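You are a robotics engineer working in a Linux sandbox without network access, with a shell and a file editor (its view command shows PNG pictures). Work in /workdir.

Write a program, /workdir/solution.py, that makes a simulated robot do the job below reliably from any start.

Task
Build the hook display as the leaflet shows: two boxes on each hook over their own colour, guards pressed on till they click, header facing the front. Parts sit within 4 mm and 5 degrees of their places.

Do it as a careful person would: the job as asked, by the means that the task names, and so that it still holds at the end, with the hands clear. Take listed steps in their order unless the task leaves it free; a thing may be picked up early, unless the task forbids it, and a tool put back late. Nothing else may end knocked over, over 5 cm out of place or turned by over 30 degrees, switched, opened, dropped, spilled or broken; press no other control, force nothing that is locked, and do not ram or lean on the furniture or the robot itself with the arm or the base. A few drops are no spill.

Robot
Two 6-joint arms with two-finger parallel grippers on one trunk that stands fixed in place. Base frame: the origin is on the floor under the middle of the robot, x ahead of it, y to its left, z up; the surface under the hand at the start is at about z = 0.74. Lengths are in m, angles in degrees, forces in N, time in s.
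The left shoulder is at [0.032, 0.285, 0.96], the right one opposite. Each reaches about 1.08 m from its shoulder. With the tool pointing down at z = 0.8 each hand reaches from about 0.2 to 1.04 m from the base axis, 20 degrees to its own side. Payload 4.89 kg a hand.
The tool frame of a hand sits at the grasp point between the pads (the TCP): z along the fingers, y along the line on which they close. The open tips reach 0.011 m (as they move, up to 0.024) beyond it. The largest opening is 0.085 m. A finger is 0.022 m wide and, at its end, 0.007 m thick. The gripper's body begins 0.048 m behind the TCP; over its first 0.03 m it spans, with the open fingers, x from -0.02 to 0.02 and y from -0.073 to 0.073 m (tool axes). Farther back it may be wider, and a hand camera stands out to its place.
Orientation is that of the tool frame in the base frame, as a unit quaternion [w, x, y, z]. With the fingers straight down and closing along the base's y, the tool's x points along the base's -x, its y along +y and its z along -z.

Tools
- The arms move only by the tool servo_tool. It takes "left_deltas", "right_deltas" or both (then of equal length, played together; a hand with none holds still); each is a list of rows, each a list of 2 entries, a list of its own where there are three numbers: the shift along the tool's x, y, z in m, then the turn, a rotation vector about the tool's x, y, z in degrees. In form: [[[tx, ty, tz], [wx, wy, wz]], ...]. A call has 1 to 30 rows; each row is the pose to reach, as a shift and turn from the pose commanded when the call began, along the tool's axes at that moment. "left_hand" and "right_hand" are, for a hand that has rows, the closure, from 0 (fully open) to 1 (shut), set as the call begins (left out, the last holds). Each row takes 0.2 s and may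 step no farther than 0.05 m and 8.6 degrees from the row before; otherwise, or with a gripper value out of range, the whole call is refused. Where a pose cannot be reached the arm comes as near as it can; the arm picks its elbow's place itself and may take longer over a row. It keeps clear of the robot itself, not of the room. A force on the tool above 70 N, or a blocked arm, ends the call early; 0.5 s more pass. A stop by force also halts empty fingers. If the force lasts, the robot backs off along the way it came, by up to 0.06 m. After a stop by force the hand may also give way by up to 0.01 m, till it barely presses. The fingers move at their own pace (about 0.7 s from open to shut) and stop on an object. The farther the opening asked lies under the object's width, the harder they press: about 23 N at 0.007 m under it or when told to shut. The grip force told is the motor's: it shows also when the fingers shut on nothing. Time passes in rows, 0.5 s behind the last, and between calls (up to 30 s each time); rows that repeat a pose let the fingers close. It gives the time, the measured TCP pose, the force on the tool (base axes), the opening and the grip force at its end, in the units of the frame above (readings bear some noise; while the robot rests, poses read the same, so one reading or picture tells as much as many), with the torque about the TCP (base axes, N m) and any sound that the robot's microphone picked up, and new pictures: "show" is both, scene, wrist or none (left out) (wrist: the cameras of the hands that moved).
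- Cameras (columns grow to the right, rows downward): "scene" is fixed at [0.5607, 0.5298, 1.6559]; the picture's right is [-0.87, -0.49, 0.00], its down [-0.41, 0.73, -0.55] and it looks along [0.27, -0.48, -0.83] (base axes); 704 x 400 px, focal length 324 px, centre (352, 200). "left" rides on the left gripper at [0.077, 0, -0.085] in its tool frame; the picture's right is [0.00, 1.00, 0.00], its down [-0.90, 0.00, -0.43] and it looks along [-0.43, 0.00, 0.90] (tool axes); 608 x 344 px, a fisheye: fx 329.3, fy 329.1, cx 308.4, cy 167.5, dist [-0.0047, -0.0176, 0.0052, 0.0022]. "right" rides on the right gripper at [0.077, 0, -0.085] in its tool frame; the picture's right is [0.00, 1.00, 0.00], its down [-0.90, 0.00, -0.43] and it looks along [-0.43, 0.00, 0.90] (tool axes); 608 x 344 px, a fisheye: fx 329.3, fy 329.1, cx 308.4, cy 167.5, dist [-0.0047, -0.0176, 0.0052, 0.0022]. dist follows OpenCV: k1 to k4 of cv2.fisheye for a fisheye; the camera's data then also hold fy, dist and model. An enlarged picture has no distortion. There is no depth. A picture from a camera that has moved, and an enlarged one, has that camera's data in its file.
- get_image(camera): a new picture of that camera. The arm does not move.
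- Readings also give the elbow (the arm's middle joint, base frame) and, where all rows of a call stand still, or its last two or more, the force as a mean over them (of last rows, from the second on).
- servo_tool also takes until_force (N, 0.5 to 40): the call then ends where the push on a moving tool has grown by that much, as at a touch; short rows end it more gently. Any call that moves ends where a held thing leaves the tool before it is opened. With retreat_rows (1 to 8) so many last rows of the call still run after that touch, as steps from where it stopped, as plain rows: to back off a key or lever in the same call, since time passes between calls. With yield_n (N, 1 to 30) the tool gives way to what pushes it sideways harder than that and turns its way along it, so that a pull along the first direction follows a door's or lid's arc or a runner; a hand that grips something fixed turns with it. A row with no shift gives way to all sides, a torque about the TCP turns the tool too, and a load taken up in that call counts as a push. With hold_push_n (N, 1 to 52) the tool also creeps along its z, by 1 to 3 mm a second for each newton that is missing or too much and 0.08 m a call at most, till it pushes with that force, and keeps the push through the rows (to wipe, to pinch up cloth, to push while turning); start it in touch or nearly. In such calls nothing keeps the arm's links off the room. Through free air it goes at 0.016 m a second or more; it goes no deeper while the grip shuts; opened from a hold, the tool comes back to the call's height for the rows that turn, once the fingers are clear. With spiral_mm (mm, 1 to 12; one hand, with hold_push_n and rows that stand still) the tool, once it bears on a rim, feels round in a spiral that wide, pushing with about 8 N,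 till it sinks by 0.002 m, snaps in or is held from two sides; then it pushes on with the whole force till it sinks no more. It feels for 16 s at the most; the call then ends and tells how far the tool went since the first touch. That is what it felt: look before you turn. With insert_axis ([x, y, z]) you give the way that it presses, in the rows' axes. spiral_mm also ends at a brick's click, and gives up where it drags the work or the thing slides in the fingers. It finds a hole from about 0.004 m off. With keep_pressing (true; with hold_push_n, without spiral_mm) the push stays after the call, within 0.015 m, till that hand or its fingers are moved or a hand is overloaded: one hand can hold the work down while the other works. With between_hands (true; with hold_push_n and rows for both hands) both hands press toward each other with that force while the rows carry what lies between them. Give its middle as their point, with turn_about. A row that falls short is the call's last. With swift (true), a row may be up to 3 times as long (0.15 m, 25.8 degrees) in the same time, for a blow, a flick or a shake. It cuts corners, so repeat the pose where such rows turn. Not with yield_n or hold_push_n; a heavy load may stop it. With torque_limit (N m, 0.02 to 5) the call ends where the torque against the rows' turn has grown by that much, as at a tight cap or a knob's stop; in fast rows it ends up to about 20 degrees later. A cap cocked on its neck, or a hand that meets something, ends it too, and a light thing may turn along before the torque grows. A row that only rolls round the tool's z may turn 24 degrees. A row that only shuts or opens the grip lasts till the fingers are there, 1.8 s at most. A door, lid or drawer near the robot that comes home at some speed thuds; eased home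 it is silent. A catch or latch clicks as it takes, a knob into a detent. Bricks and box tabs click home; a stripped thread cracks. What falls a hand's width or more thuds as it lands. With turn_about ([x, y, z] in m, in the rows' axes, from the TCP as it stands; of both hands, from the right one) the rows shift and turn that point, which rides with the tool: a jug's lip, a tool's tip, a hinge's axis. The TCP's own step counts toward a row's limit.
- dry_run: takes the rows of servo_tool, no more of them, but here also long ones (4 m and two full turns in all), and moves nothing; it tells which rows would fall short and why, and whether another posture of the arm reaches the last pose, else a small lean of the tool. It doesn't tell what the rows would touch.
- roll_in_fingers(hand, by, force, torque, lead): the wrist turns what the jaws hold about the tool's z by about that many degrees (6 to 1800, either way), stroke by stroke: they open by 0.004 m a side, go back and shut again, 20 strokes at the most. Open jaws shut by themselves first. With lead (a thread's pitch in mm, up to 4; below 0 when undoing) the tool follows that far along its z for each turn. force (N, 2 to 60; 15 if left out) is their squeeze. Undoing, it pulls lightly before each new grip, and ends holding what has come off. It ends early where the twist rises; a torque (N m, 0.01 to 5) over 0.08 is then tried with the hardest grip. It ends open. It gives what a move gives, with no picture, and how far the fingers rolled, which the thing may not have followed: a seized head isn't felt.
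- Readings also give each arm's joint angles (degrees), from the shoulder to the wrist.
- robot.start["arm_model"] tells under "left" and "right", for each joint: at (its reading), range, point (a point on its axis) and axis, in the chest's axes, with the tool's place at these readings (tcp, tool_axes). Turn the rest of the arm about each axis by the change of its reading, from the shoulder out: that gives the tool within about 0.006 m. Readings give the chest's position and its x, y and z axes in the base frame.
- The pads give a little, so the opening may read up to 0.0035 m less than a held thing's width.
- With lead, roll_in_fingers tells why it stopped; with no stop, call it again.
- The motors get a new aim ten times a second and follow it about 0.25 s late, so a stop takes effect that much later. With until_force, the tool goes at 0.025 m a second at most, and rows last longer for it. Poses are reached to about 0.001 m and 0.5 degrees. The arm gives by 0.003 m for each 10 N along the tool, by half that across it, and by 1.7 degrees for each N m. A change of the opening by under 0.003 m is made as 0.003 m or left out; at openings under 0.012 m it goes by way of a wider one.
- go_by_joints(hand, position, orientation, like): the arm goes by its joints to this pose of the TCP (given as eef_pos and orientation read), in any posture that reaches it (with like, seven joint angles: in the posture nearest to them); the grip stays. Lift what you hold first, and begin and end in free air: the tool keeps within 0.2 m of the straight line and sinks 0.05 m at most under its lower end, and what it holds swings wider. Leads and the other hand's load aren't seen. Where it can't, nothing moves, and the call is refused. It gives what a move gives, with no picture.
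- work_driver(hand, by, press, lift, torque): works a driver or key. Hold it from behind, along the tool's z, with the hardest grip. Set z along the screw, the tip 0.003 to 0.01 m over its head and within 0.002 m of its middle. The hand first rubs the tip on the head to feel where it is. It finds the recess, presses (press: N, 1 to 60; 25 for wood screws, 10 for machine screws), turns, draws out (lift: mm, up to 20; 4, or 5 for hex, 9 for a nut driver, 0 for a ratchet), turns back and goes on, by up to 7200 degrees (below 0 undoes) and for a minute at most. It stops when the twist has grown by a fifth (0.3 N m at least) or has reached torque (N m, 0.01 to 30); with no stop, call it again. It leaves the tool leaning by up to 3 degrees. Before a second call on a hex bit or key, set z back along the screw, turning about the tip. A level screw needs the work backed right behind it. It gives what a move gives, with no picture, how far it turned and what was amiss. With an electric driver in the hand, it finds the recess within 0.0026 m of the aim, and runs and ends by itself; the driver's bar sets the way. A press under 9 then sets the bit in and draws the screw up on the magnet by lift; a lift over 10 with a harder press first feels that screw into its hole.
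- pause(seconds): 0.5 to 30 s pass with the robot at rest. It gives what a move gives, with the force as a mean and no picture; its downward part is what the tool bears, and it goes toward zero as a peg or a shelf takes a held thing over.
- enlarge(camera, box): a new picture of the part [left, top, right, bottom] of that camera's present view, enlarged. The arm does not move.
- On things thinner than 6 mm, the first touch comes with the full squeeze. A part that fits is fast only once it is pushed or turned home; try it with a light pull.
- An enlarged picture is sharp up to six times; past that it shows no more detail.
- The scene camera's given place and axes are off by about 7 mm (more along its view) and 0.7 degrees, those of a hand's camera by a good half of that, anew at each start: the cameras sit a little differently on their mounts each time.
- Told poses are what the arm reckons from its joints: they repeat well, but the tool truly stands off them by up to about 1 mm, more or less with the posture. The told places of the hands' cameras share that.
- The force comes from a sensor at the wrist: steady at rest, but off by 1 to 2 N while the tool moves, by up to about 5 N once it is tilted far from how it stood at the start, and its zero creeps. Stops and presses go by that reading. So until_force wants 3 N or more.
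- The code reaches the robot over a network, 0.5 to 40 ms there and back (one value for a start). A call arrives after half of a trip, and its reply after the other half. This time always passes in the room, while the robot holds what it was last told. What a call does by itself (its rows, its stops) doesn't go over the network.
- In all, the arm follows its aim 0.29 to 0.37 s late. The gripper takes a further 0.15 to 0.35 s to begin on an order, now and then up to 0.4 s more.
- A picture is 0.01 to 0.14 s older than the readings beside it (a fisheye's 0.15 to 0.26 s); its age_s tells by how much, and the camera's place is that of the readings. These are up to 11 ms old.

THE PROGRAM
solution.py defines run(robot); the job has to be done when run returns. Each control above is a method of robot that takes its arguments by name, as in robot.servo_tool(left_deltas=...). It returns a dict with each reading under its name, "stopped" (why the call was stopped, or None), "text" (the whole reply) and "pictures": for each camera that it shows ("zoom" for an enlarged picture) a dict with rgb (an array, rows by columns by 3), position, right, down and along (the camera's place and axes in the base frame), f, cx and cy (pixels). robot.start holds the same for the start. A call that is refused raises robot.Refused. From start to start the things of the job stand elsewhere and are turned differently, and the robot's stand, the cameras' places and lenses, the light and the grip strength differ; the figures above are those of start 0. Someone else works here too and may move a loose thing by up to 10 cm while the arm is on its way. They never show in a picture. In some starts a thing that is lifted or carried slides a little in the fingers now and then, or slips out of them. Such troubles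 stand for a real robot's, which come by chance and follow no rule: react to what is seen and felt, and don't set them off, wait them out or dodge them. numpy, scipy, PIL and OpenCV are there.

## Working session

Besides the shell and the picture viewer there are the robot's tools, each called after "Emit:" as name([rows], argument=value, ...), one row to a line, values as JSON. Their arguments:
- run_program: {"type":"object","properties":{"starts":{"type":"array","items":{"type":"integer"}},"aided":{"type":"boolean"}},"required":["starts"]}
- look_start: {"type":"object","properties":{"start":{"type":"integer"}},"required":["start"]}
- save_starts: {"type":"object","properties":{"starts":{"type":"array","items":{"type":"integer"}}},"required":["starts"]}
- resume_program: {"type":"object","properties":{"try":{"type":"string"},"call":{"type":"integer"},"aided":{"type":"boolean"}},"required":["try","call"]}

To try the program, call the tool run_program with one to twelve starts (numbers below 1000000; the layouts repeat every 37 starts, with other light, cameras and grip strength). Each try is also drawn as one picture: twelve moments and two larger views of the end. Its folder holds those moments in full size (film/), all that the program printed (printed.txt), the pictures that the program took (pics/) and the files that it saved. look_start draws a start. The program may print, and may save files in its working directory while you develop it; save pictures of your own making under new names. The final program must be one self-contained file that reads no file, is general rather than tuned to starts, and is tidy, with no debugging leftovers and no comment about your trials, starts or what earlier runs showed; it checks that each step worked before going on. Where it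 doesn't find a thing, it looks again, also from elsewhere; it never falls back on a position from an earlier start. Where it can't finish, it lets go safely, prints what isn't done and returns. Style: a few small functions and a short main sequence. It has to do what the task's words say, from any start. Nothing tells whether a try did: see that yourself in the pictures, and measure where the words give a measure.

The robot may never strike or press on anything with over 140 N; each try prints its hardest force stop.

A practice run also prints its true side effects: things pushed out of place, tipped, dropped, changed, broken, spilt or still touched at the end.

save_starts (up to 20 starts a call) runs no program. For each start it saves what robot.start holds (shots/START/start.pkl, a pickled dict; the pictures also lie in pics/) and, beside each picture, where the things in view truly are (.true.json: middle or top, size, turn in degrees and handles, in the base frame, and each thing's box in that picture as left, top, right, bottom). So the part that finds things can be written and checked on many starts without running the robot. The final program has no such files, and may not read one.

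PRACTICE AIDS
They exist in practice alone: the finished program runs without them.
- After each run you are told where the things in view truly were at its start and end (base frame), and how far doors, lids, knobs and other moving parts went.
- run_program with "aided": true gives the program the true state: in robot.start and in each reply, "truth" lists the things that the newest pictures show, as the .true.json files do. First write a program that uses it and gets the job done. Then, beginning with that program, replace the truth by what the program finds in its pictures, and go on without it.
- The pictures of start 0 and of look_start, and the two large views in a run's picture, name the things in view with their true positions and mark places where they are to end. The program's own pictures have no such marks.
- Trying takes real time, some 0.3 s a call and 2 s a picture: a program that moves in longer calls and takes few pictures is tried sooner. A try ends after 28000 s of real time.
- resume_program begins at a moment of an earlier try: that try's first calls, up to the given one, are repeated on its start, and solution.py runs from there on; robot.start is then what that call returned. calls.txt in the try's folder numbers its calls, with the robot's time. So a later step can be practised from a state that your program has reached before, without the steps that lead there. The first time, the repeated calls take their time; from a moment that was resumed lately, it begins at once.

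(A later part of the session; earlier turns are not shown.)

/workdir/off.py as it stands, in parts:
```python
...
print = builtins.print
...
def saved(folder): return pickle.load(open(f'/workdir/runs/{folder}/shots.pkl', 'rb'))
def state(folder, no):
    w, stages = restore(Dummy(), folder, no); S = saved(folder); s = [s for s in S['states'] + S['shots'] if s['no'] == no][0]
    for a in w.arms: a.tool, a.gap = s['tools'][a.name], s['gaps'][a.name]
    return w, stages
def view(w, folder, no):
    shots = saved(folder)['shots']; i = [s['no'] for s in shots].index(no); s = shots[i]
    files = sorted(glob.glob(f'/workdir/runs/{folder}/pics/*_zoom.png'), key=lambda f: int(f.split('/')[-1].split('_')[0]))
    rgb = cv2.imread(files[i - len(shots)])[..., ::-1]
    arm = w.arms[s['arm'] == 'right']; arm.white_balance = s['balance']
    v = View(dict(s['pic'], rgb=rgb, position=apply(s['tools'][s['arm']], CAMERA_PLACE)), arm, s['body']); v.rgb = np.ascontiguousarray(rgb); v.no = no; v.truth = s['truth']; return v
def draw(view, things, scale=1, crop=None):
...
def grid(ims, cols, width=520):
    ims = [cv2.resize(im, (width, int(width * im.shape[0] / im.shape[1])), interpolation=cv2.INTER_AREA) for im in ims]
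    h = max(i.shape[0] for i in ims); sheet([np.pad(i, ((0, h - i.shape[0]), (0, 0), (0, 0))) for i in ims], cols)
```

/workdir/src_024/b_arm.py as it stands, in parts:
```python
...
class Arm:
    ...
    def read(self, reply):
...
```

View /workdir/v/m.png

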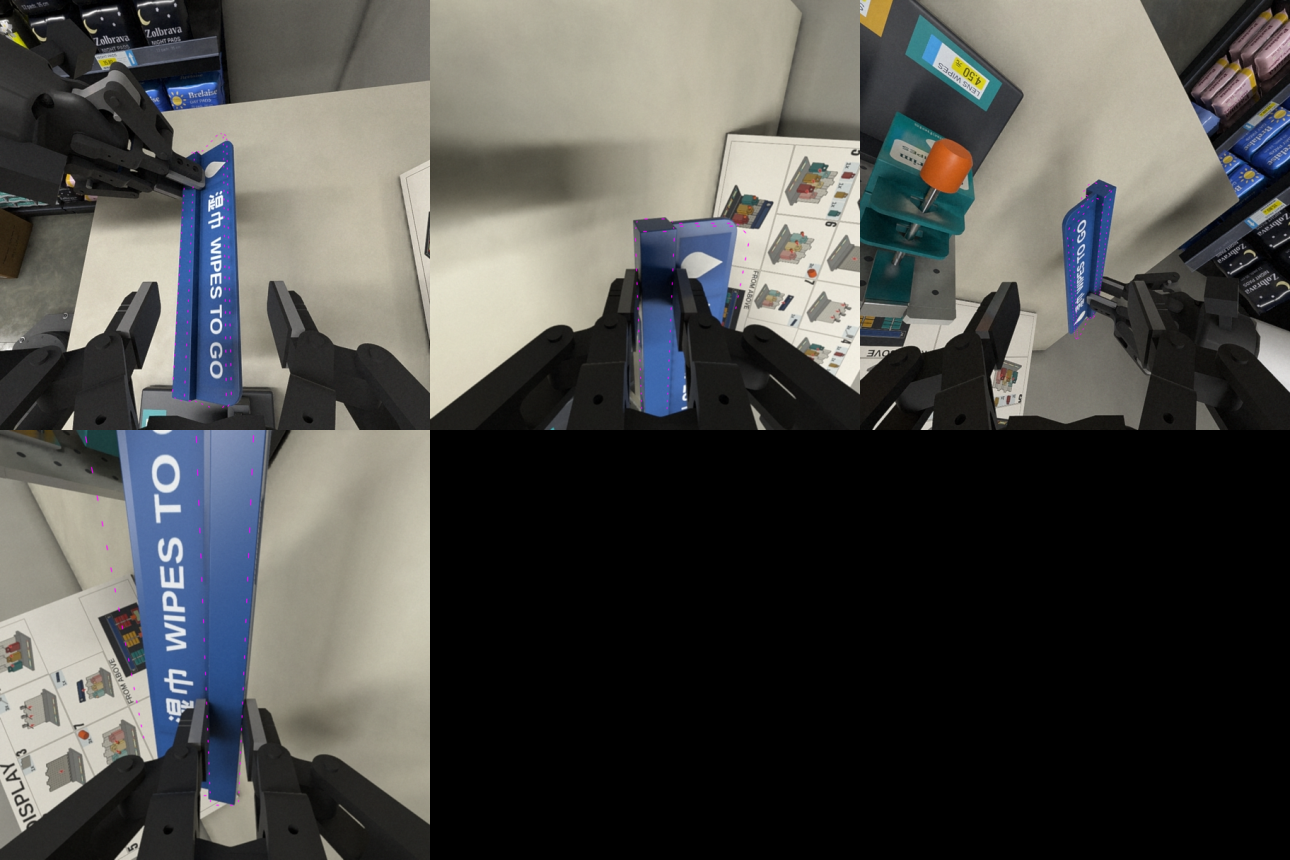

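```bash
cd /workdir; awk '$1>=959 && $1<=1014' runs/025_start76/log.txt | grep -E "header" | cut -c1-150; awk '$1>=130 && $1<=164' runs/025_start78/log.txt | grep -E "header|PICK" | cut -c1-150;  awk '$1>=336 && $1<=347 || $1>=412 && $1<=428 || $1>=534 && $1<=630' runs/025_start80/log.txt | grep -E "teal|gap|stopped" | grep -v "rear teal\|q 0.[6-9]. ok" | cut -c1-150; cat > t.py <<'E'
exec(open('/workdir/off.py').read())
ims=[]
for F,n in (('025_start76',986),('025_start78',136),('025_start80',341),('025_start80',426),('025_start80',427),('025_start80',552)):
    nos=[s['no'] for s in saved(F)['shots']]; n=min(nos,key=lambda k:abs(k-n))
    w,st=state(F,n); ims.append(draw(view(w,F,n),w.things)); print(n)
grid(ims,3,450)
E
python3 t.py
```

```text
959 2185s >>> drag header left [-222  120    0]
983 2257s    find header [([1009, 109, 767], 'E [-19.8   1.5  19. ] tilt 90', [0.0, -0.0, 1.0])]
983 2257s PICK header left grip 18 cost 3.4 [1009.2  109.5  768. ]
986 2267s    refit header [986] q 0.33 FAILED [0. 0. 0.] [ 0.  0. -0.] E [-19.8   1.5  19. ] tilt 90
986 2267s >>> Setback: the header is not where it was.
1011 2324s PICK header left grip 18 cost 3.4 [1009.1  109.   768. ]
1014 2334s    refit header [1014] q 0.33 FAILED [0. 0. 0.] [0. 0. 0.] E [-19.9   1.   19. ] tilt 90
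1014 2334s >>> Setback: the header is not where it was.
133 352s PICK hook right grip 198 cost 4.1 [ 819.8 -335.5  746.7]
136 362s >>> Setback: a header is not where it was.
161 428s PICK hook right grip 198 cost 4.0 [ 820.2 -335.5  746.6]
164 439s >>> Setback: a header is not where it was.
338 753s PICK teal box left grip 32 cost 4.8 [953.5 230.3 751. ]
342 763s    refit teal box [342] q 0.49 ok [-0.6  1.5  0.1] [-0.1 -0.1 -1. ] E [-2.1 25.8 -3.9] tilt 84
412 920s PICK teal box left grip 36 cost 5.1 [953.3 229.6 751.2]
416 933s    refit teal box [416] q 0.49 ok [-0.9  0.5  0.1] [-0.3 -0.1 -1.1] E [-2.7 24.  -3.7] tilt 84
422 942s    gap 40.3 force [-2.1  1.1  4.3]
427 954s    refit teal box [426, 427] q 0.15 FAILED [0. 0. 0.] [0. 0. 0.] E [-79.4  -1.2   0.9] tilt 2
427 954s    refit teal box [426, 427] q 0.25 FAILED [0. 0. 0.] [0. 0. 0.] E [-79.4  -1.2   0.9] tilt 2
427 954s    refit teal box [426, 427] q 0.15 FAILED [0. 0. 0.] [0. 0. 0.] E [-79.4  -1.2   0.9] tilt 2
427 954s >>> Setback: the teal box does not show in the fingers.
427 954s >>> set down teal box
535 1206s    refit teal box [535] q 0.54 ok [ 0.2  1.  -0. ] [-0.  -0.1  0.6] E [-1.7 25.5 -3.5] tilt 84
541 1216s    gap 40.9 force [-2.5  1.1  4.3]
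546 1228s    refit teal box [545, 546] q 0.34 FAILED [0. 0. 0.] [0. 0. 0.] E [-79.1  -0.1   1.1] tilt 2
546 1228s    refit teal box [545, 546] q 0.42 FAILED [0. 0. 0.] [0. 0. 0.] E [-79.1  -0.1   1.1] tilt 2
546 1228s    refit teal box [545, 546] q 0.34 ok [-2.8 -0.9  3.2] [-0.  -5.3 -0.9] E [-81.9  -1.    4.3] tilt 2
552 1236s    refit teal box [551, 552] q 0.07 FAILED [0. 0. 0.] [ 0. -0.  0.] E [-22.6   0.5   1.4] tilt 2
552 1236s    refit teal box [551, 552] q 0.75 FAILED [0. 0. 0.] [ 0. -0.  0.] E [-22.6   0.5   1.4] tilt 2
552 1236s CHECK front teal box gone NOT DONE
552 1236s >>> amiss front teal box gone
552 1236s >>> Setback: the teal box is not in its place.
580 1305s    near teal box None
580 1305s    find teal box [([956, 206, 751], 'E [ 1.7  0.8 -4. ] tilt 84', [-1.0, 0.0, 0.0])]
580 1305s >>> drag teal box left [-128   59    0]
584 1323s    stopped: row 9 (left hand): the force on the tool changed by as much as was asked; the comman
600 1360s    find teal box [([953, 206, 751], 'E [0.5 0.5 0. ] tilt 90', [-1.0, 0.0, 0.0])]
600 1360s >>> drag teal box left [-125   60    0]
604 1375s    stopped: row 10 (left hand): the force on the tool changed by as much as was asked; the comma
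622 1422s    find teal box [([929, 218, 751], 'E [-0.1  0.1  0. ] tilt 90', [-1.0, 0.0, 0.0])]
622 1422s PICK teal box left grip 110 cost 6.2 [929.9 218.1 751. ]
630 1441s    gap 49.6 force [-0.8  0.  -0.4]
630 1441s >>> set down teal box
986
136
342
426
427
552
```

View /workdir/v/m.png

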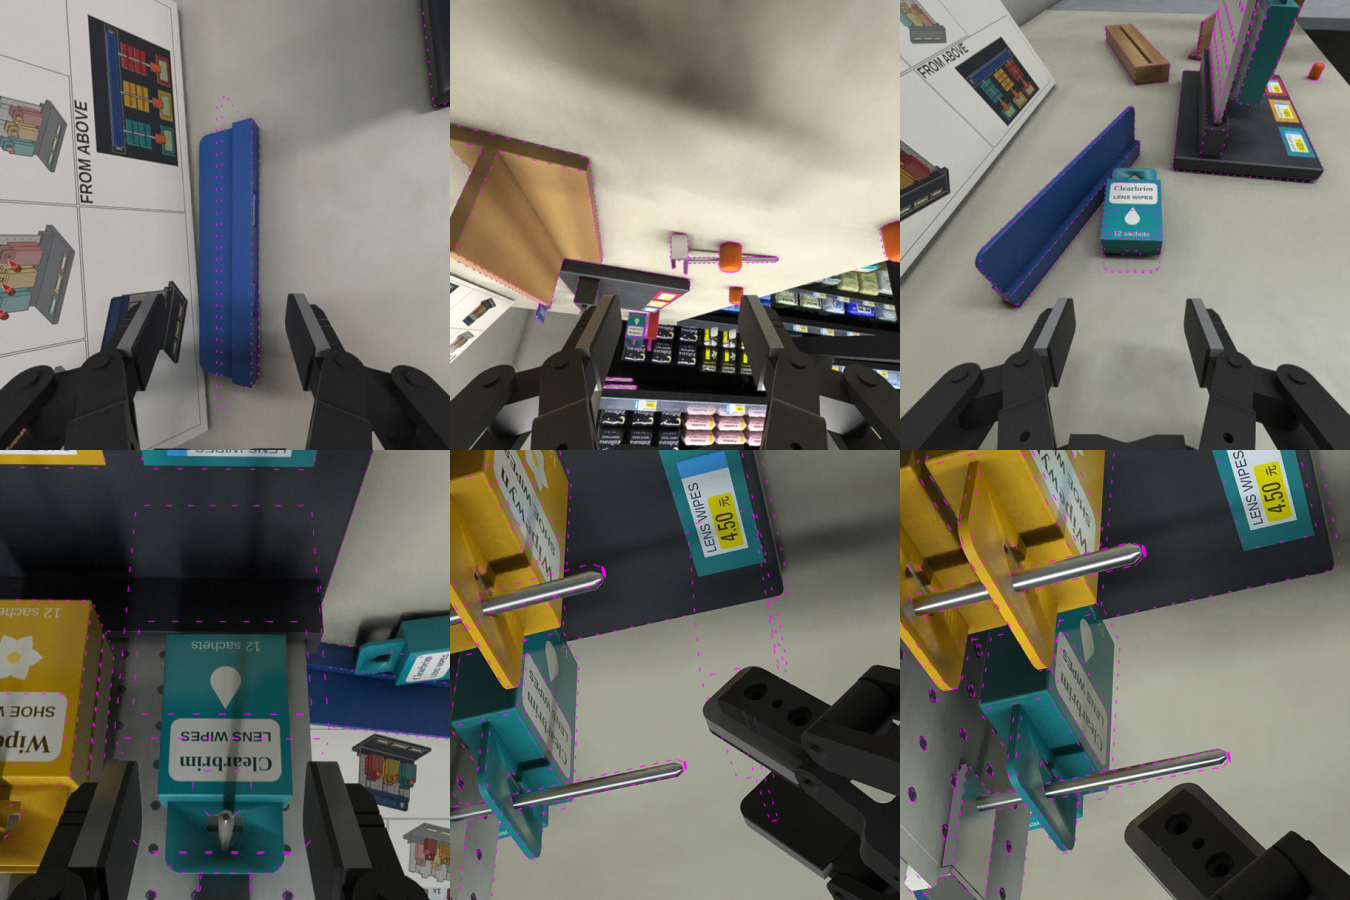

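```bash
cd /workdir && ls && wc -l src/*.py && cat src/a_geometry.py src/b_arm.py
```

```text
__pycache__
bias.py
creep.py
dA.py
dev.py
drop.py
e1.py
e2.py
e3.py
exp.py
exp2.py
exp3.py
fake.py
lg.sh
lib0.py
lying.py
meas.py
mk.sh
mont.py
off.py
pics
plan_dev.py
restore.py
runs
shots
slides.py
solution.py
src
src_015
src_019
src_024
start0
sub.py
t.py
t1.py
t51.py
t52.py
v
  122 src/a_geometry.py
  221 src/b_arm.py
  132 src/c_parts.py
  276 src/d_vision.py
  308 src/e_world.py
  249 src/f_grips.py
  465 src/g_task.py
  132 src/z_debug.py
 1905 total
"""Builds the hook display: panel, hooks, boxes, guards and header, in the leaflet's order.

Poses are 4x4 matrices in metres. A cuboid is the 4x4 matrix that maps the cube [-1, 1]^3 onto it.
Each part's own frame has x pointing to the back of the finished display, y to the left and z up.
"""
import collections
import contextlib
import dataclasses
import functools
import itertools

import cv2
import numpy as np
from scipy.optimize import least_squares
from scipy.spatial import ConvexHull
from scipy.spatial.transform import Rotation

X, Y, Z = np.eye(3)
MM = 0.001
TABLE = 0.74
norm, inv = np.linalg.norm, np.linalg.inv


class Trouble(Exception):
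    """A step did not work."""


# ---------------------------------------------------------------- geometry

def pose(position=(0, 0, 0), rotvec=(0, 0, 0)):
    """One pose, or a stack of poses if the arguments are stacks."""
    position, rotvec = np.broadcast_arrays(np.asarray(position, float), np.asarray(rotvec, float))
    T = np.tile(np.eye(4), position.shape[:-1] + (1, 1))
    T[..., :3, :3] = Rotation.from_rotvec(rotvec.copy()).as_matrix()
    T[..., :3, 3] = position
    return T


def shift(x=0, y=0, z=0):
    """A translation given in millimetres."""
    T = np.eye(4)
    T[:3, 3] = x * MM, y * MM, z * MM
    return T


def turn(axis, degrees):
    return pose(rotvec=np.multiply.outer(np.radians(degrees), axis))


def rotvec_of(T):
    return Rotation.from_matrix(T[..., :3, :3]).as_rotvec()


def apply(T, points):
    return points @ T[..., :3, :3].swapaxes(-1, -2) + (T[..., None, :3, 3] if T.ndim > 2 else T[:3, 3])


def unit(v):
    return v / (norm(v, axis=-1, keepdims=True) + 1e-12)


def apart(A, B):
    """Distance in metres and angle in degrees between two poses."""
    return norm(A[:3, 3] - B[:3, 3]), np.degrees(norm(rotvec_of(inv(A) @ B)))


def between(A, B, share):
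    """Poses on the straight way from A to B."""
    share = np.asarray(share, float)[..., None]
    T = A @ pose(rotvec=share * rotvec_of(inv(A) @ B))
    T[..., :3, 3] = A[:3, 3] + share * (B[:3, 3] - A[:3, 3])
    return T


def block(x0, x1, y0, y1, z0, z1):
    """A cuboid given by its limits in millimetres."""
    half = np.abs([x1 - x0, y1 - y0, z1 - z0]) * MM / 2
    return shift((x0 + x1) / 2, (y0 + y1) / 2, (z0 + z1) / 2) @ np.diag([*half, 1])


def bar(p, q, across, half_across, half_thick, overhang=0.0):
    """A cuboid that runs from p to q."""
    along = unit(q - p)
    third = along[[1, 2, 0]] * across[[2, 0, 1]] - along[[2, 0, 1]] * across[[1, 2, 0]]
    T = np.eye(4)
    T[:3] = np.array([along * (norm(q - p) / 2 + overhang), across * half_across, third * half_thick, (p + q) / 2]).T
    return T


def widened(cuboids, margin):
    wider = cuboids.copy()
    wider[:, :3, :3] *= 1 + margin / norm(cuboids[:, :3, :3], axis=1, keepdims=True)
    return wider


def corners(cuboids):
    return apply(np.reshape(cuboids, (-1, 4, 4)), np.array(list(itertools.product((-1.0, 1.0), repeat=3)))).reshape(-1, 3)


def clearance(a, b, enough=0.03):
    """The least gap between two stacks of cuboids, by separating axes; negative where they overlap."""
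    offset = b[None, :, :3, 3] - a[:, None, :3, 3]
    extent = np.abs(a[:, None, :3, :3]).sum(-1) + np.abs(b[:, :3, :3]).sum(-1)
    i, j = np.nonzero((np.abs(offset) - extent).max(-1) < enough)
    if not len(i):
        return enough
    A, B = a[i, :3, :3], b[j, :3, :3]
    u, v = unit(A.swapaxes(1, 2)), unit(B.swapaxes(1, 2))
    axes = np.concatenate([u, v, np.cross(u[:, :, None], v[:, None]).reshape(-1, 9, 3)], 1)
    axes = np.where(norm(axes, axis=-1, keepdims=True) < 1e-4, u[:, :1], unit(axes))
    gaps = np.abs(axes @ offset[i, j, :, None])[..., 0] - np.abs(axes @ A).sum(-1) - np.abs(axes @ B).sum(-1)
    return min(enough, gaps.max(1).min())


def behind(eye, points, cuboids):
    """For each cuboid and each point, whether the cuboid hides the point from the eye."""
    local = inv(cuboids)
    start = apply(local, eye[None])
    ray = apply(local, points) - start + 1e-12
    near, far = (-np.sign(ray) - start) / ray, (np.sign(ray) - start) / ray
    inside = np.minimum(far.min(-1), 1) - np.maximum(near.max(-1), 0)
    return inside * norm(points - eye, axis=1) > 1.2 * MM

# ---------------------------------------------------------------- the arms

UPPER_ARM, FOREARM, WRIST_ASIDE, WRIST_LINK, HAND_LENGTH = 0.425, 0.392, 0.134, 0.1, 0.242
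WIDEST = 0.085
CAMERA_PLACE = np.array([0.077, 0, -0.085])
POINT_DOWN = np.diag([-1.0, 1.0, -1.0, 1.0])
RISES = (0, 0.03, 0.07, 0.12, 0.18, 0.25, 0.33)
MIRROR = np.diag([1.0, -1.0, 1.0, 1.0])
HAND_BODY = np.array([block(-17, 17, -21, 21, -75, -51), block(-22, 22, -44, 44, -105, -72),
                      block(-39, 39, -39, 39, -165, -100), block(-60, -35, -19, 19, -132, -86),
                      shift(84, 0, -103) @ turn(Y, -25.5) @ block(-19, 19, -20, 20, -19, 19),
                      block(38, 75, -8, 8, -136, -108), block(-46, 46, -46, 46, -305, -165)])


def fingertip(gap):
    """How far the fingers reach beyond the TCP at this opening."""
    return np.interp(gap / MM, [0, 26, 50, 60, 66, 85], [24, 23.8, 20.9, 18.8, 17.2, 11]) * MM


@functools.lru_cache(64)
def hand_cuboids(gap):
    half, tip = gap / MM / 2, fingertip(gap) / MM
    root, knuckle = np.array([0, half + 7, tip - 44]) * MM, np.array([0, half + 30, tip - 50]) * MM
    finger = np.array([block(-11, 11, half, half + 7.5, tip - 38, tip - 2), block(-8, 8, half, half + 7.5, tip - 4, tip),
                       block(-9, 9, half + 7, half + 13.5, tip - 45, tip - 6),
                       bar(root, knuckle, X, 0.015, 0.007), bar(root, np.array([0, 0.013, -0.082]), X, 0.02, 0.006),
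                       bar(knuckle, np.array([0, 0.058 + 0.1 * gap, -0.067 - 0.3 * gap]), X, 0.017, 0.008, 0.007)])
    return np.concatenate([finger, MIRROR @ finger, HAND_BODY])


def camera_pose(picture):
    """The pose whose axes are a picture's right, down and along."""
    T = np.eye(4)
    T[:3] = np.array([picture[key] for key in ('right', 'down', 'along', 'position')]).T
    return T


class Arm:
    """One arm: its kinematics, its shape, its camera and its moves."""

    def __init__(self, robot, name):
        self.robot, self.name, self.other = robot, name, None
        self.side = 1 if name == 'left' else -1
        self.base = np.array([0.06, 0.42 * self.side, 0.96])
        self.home = pose([0.5, 0.4 * self.side, 1.1]) @ POINT_DOWN
        self.grip = self.held = self.grasp = self.held_gap = self.taken_from = None
        self.read(robot.start)
        self.aim = self.tool
        self.lens = robot.start['pictures'][name]
        self.mount = pose(CAMERA_PLACE, rotvec_of(inv(self.tool) @ camera_pose(self.lens)))
        self.mount_error, self.white_balance = np.zeros(6), None

    def joints(self, T, reserve=0):
        """Azimuth, shoulder, elbow, hand pitch, hand yaw and roll for a tool pose.

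        None if it is out of reach, or leaves a joint less than reserve degrees from its limit.
        """
        wrist = T[:3, 3] - HAND_LENGTH * T[:3, 2] - self.base
        radius = np.hypot(wrist[0], wrist[1])
        if radius < 0.23 + 0.005 * reserve:
            return None
        azimuth = np.arctan2(wrist[1], wrist[0]) + self.side * np.arcsin(WRIST_ASIDE / radius)
        c, s = np.cos(azimuth), np.sin(azimuth)
        x, _, z = (np.array([[c, s, 0], [-s, c, 0], [0, 0, 1]]) @ T[:3, :3]).T
        pitch, yaw = np.arctan2(-z[0], -z[2]), np.arccos(np.clip(-self.side * z[1], -1, 1))
        out = c * wrist[0] + s * wrist[1] - WRIST_LINK * np.cos(pitch)
        up = wrist[2] + WRIST_LINK * np.sin(pitch)
        bend = (out ** 2 + up ** 2 - UPPER_ARM ** 2 - FOREARM ** 2) / (2 * UPPER_ARM * FOREARM)
        elbow = np.arccos(np.clip(bend, -1, 1))
        shoulder = np.arctan2(out, up) - np.arctan2(FOREARM * np.sin(elbow), UPPER_ARM + FOREARM * bend)
        link = np.array([np.cos(pitch), 0, -np.sin(pitch)])
        roll = np.arctan2(self.side * link @ np.cross(x, z), -link @ x)
        angles = np.degrees([elbow, shoulder + elbow - pitch, yaw, roll, pitch])
        if np.any(angles - reserve < [12, -24, 13, -174, -114]) or np.any(angles + reserve > [152, 254, 164, 174, 114]):
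            return None
        return np.array([azimuth, shoulder, elbow, pitch, yaw, roll])

    def skeleton(self, q):
        """The arm's sideways axis and its joints' places, from the elbow to the wrist."""
        azimuth, shoulder, elbow, pitch = q[:4]
        out = np.array([np.cos(azimuth), np.sin(azimuth), 0])
        inward = self.side * np.array([out[1], -out[0], 0])
        a = self.base + UPPER_ARM * (np.sin(shoulder) * out + np.cos(shoulder) * Z)
        b = a + FOREARM * (np.sin(shoulder + elbow) * out + np.cos(shoulder + elbow) * Z)
        c = b + WRIST_ASIDE * inward
        return inward, a, b, c, c + WRIST_LINK * (np.cos(pitch) * out - np.sin(pitch) * Z)

    def tool_at(self, q):
        azimuth, _, _, pitch, yaw, roll = np.degrees(q)
        T = turn(Z, azimuth) @ turn(Y, pitch) @ turn(X, self.side * (yaw - 90)) @ POINT_DOWN @ turn(Z, -self.side * roll)
        T[:3, 3] = self.skeleton(q)[-1] + HAND_LENGTH * T[:3, 2]
        return T

    def links(self, q):
        """Upper arm, forearm and the two wrist housings as cuboids."""
        inward, a, b, c, d = self.skeleton(q)
        return np.array([bar(self.base + 0.138 * inward, a + 0.138 * inward, inward, 0.07, 0.06, 0.06),
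                         bar(a, b, inward, 0.062, 0.05, 0.048),
                         bar(b, c, unit(d - c), 0.048, 0.048), bar(c, d, inward, 0.048, 0.048, 0.05)])

    def shape(self, T, gap):
        """The arm and its hand at a tool pose, as cuboids."""
        hand, q = T @ hand_cuboids(round(gap, 3)), self.joints(T)
        return hand if q is None else np.concatenate([hand, self.links(q)])

    def body(self):
        return self.shape(self.tool, self.gap)

    def read(self, reply):
        rotation = Rotation.from_quat(np.roll(reply[self.name + '_orientation'], -1))
        self.tool = pose(reply[self.name + '_eef_pos'], rotation.as_rotvec())
        self.force = np.array(reply[self.name + '_ft_force'], float)
        self.gap = float(reply[self.name + '_finger_gap'])
        self.heard = reply['text'].partition('heard:')[2]
        if self.held:
            self.held.pose = self.tool @ self.grasp

    def servo(self, poses, gap=None, **options):
        """Goes through up to 30 poses; returns why it was stopped, or None."""
        steps = inv(self.aim) @ np.array(poses)
        options[self.name + '_deltas'] = np.stack([steps[:, :3, 3], np.degrees(rotvec_of(steps))], 1).tolist()
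        if gap is not None:
            options[self.name + '_hand'] = float(np.clip(1 - gap / WIDEST, 0, 1))
        force_before = self.force
        reply = self.robot.servo_tool(**options)
        self.read(reply)
        self.other.read(reply)
        distance, angle = apart(poses[-1], self.tool)
        stopped = reply['stopped'] or ('fell short' if distance > 0.02 or angle > 5 else None)
        touching = norm(self.force - force_before) > 3 or norm(self.force) > 7
        self.aim = self.tool if stopped else poses[-1] if touching else between(poses[-1], self.tool, 0.5)
        if self.held and (self.gap < self.held_gap - 2 * MM or 'left the tool' in str(stopped)):
            thing, self.held = self.held, None
            thing.dropped = True
            raise Trouble(f'the {thing.kind.name} slipped out of the fingers')
        return stopped

    def follow(self, waypoints, step=0.04, settle=1, **options):
        """Goes along straight lines through the waypoints, at most one step a row, and settles."""
        rows, last = [], self.aim
        for T in waypoints:
            distance, angle = apart(last, T)
            count = int(np.ceil(max(distance / step, angle / 7.5) - 1e-6))
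            rows += list(between(last, T, np.arange(1, count + 1) / count)) if count else []
            last = T
        rows += [last] * settle
        for first in range(0, len(rows), 30):
            stopped = self.servo(rows[first:first + 30], **options)
            if stopped:
                return stopped
        return None

    def go(self, waypoints, step=0.04):
        """Follows waypoints through free air and comes to rest."""
        if stopped := self.follow(waypoints, step, settle=2):
            raise Trouble(f'the {self.name} arm was stopped: {stopped}')

    def set_gap(self, gap):
        self.servo([self.aim], gap)

    def room(self, T, gap, obstacles, load=None, reserve=4):
        """The clearance that the arm, its hand and its load have at a tool pose; negative where it cannot be."""
        q = self.joints(T, reserve)
        if q is None:
            return -np.inf
        hand, links = T @ hand_cuboids(round(gap, 3)), self.links(q)
        carried = hand[:-1] if load is None else np.concatenate([hand[:-1], T @ load])
        return min(clearance(carried, obstacles), clearance(np.concatenate([hand[-1:], links]), obstacles) - 0.008,
                   2 * clearance(carried, links[:2]))

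    def room_along(self, waypoints, gap, obstacles, load=None):
        """The least clearance on the straight lines through the waypoints."""
        least = self.room(waypoints[0], gap, obstacles, load)
        for A, B in zip(waypoints, waypoints[1:]):
            if least < 0:
                break
            count = int(norm(A[:3, 3] - B[:3, 3]) / 0.018) + 1
            for T in between(A, B, np.arange(1, count + 1) / count):
                least = min(least, self.room(T, gap, obstacles, load))
        return least

    def swing(self, A, B, straight):
        """Poses from A to B that turn the hand by its joints, with the TCP on a straight line if asked."""
        qa, qb = self.joints(A), self.joints(B)
        if qa is None or qb is None:
            return None
        count = int(max(apart(A, B)[0] / 0.03, norm(np.degrees(qb - qa)[[0, 3, 4, 5]]) / 6.5)) + 1
        share = np.arange(1, count + 1) / count
        poses = np.array([self.tool_at(qa + s * (qb - qa)) for s in share])
        if straight:
            poses[:, :3, 3] = between(A, B, share)[:, :3, 3]
        return list(poses)

    def route(self, start, goal, gap, obstacles, load=None, margin=0.016):
        """The lowest free way from start to goal as a list of poses, or None. It may rise and draw in at both ends."""
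        ends = [(T[:3, 3], self.room(T, gap, obstacles, load, 0)) for T in (start, goal)]
        if ends[0][1] < -0.01 or ends[1][1] < -0.003:
            return None

        def free(T):
            wanted = min(margin, *(room + 0.2 * norm(T[:3, 3] - p) for p, room in ends)) - 0.002
            return self.room(T, gap, obstacles, load, 0) >= max(wanted, -0.01)

        def passable(poses):
            return (poses and all(map(free, poses[::4])) and all(map(free, poses))
                    and np.abs(np.diff([self.joints(T) for T in poses], axis=0)).max(initial=0) < 0.45)

        @functools.cache
        def escapes(end, up):
            T = (start, goal)[end]
            share = np.linspace(0, 1, 2 + int(up / 0.025))[:, None]
            inward = unit((self.base - T[:3, 3]) * [1, 1, 0])
            ways = (list(pose(share * up * Z + share ** 2 * back * inward) @ T) for back in (0, 0.02, 0.04, 0.08, 0.14, 0.2))
            return list(itertools.islice(filter(passable, ways), 2))

        for rises in sorted(itertools.product(RISES, repeat=2), key=sum):
            for out, home, straight in itertools.product(escapes(0, rises[0]), escapes(1, rises[1]), (True, False)):
                if passable(across := self.swing(out[-1], home[-1], straight)):
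                    return out + across + home[::-1]
        return self.route(start, goal, gap, obstacles, load, margin / 2) if margin > 0.005 else None
```

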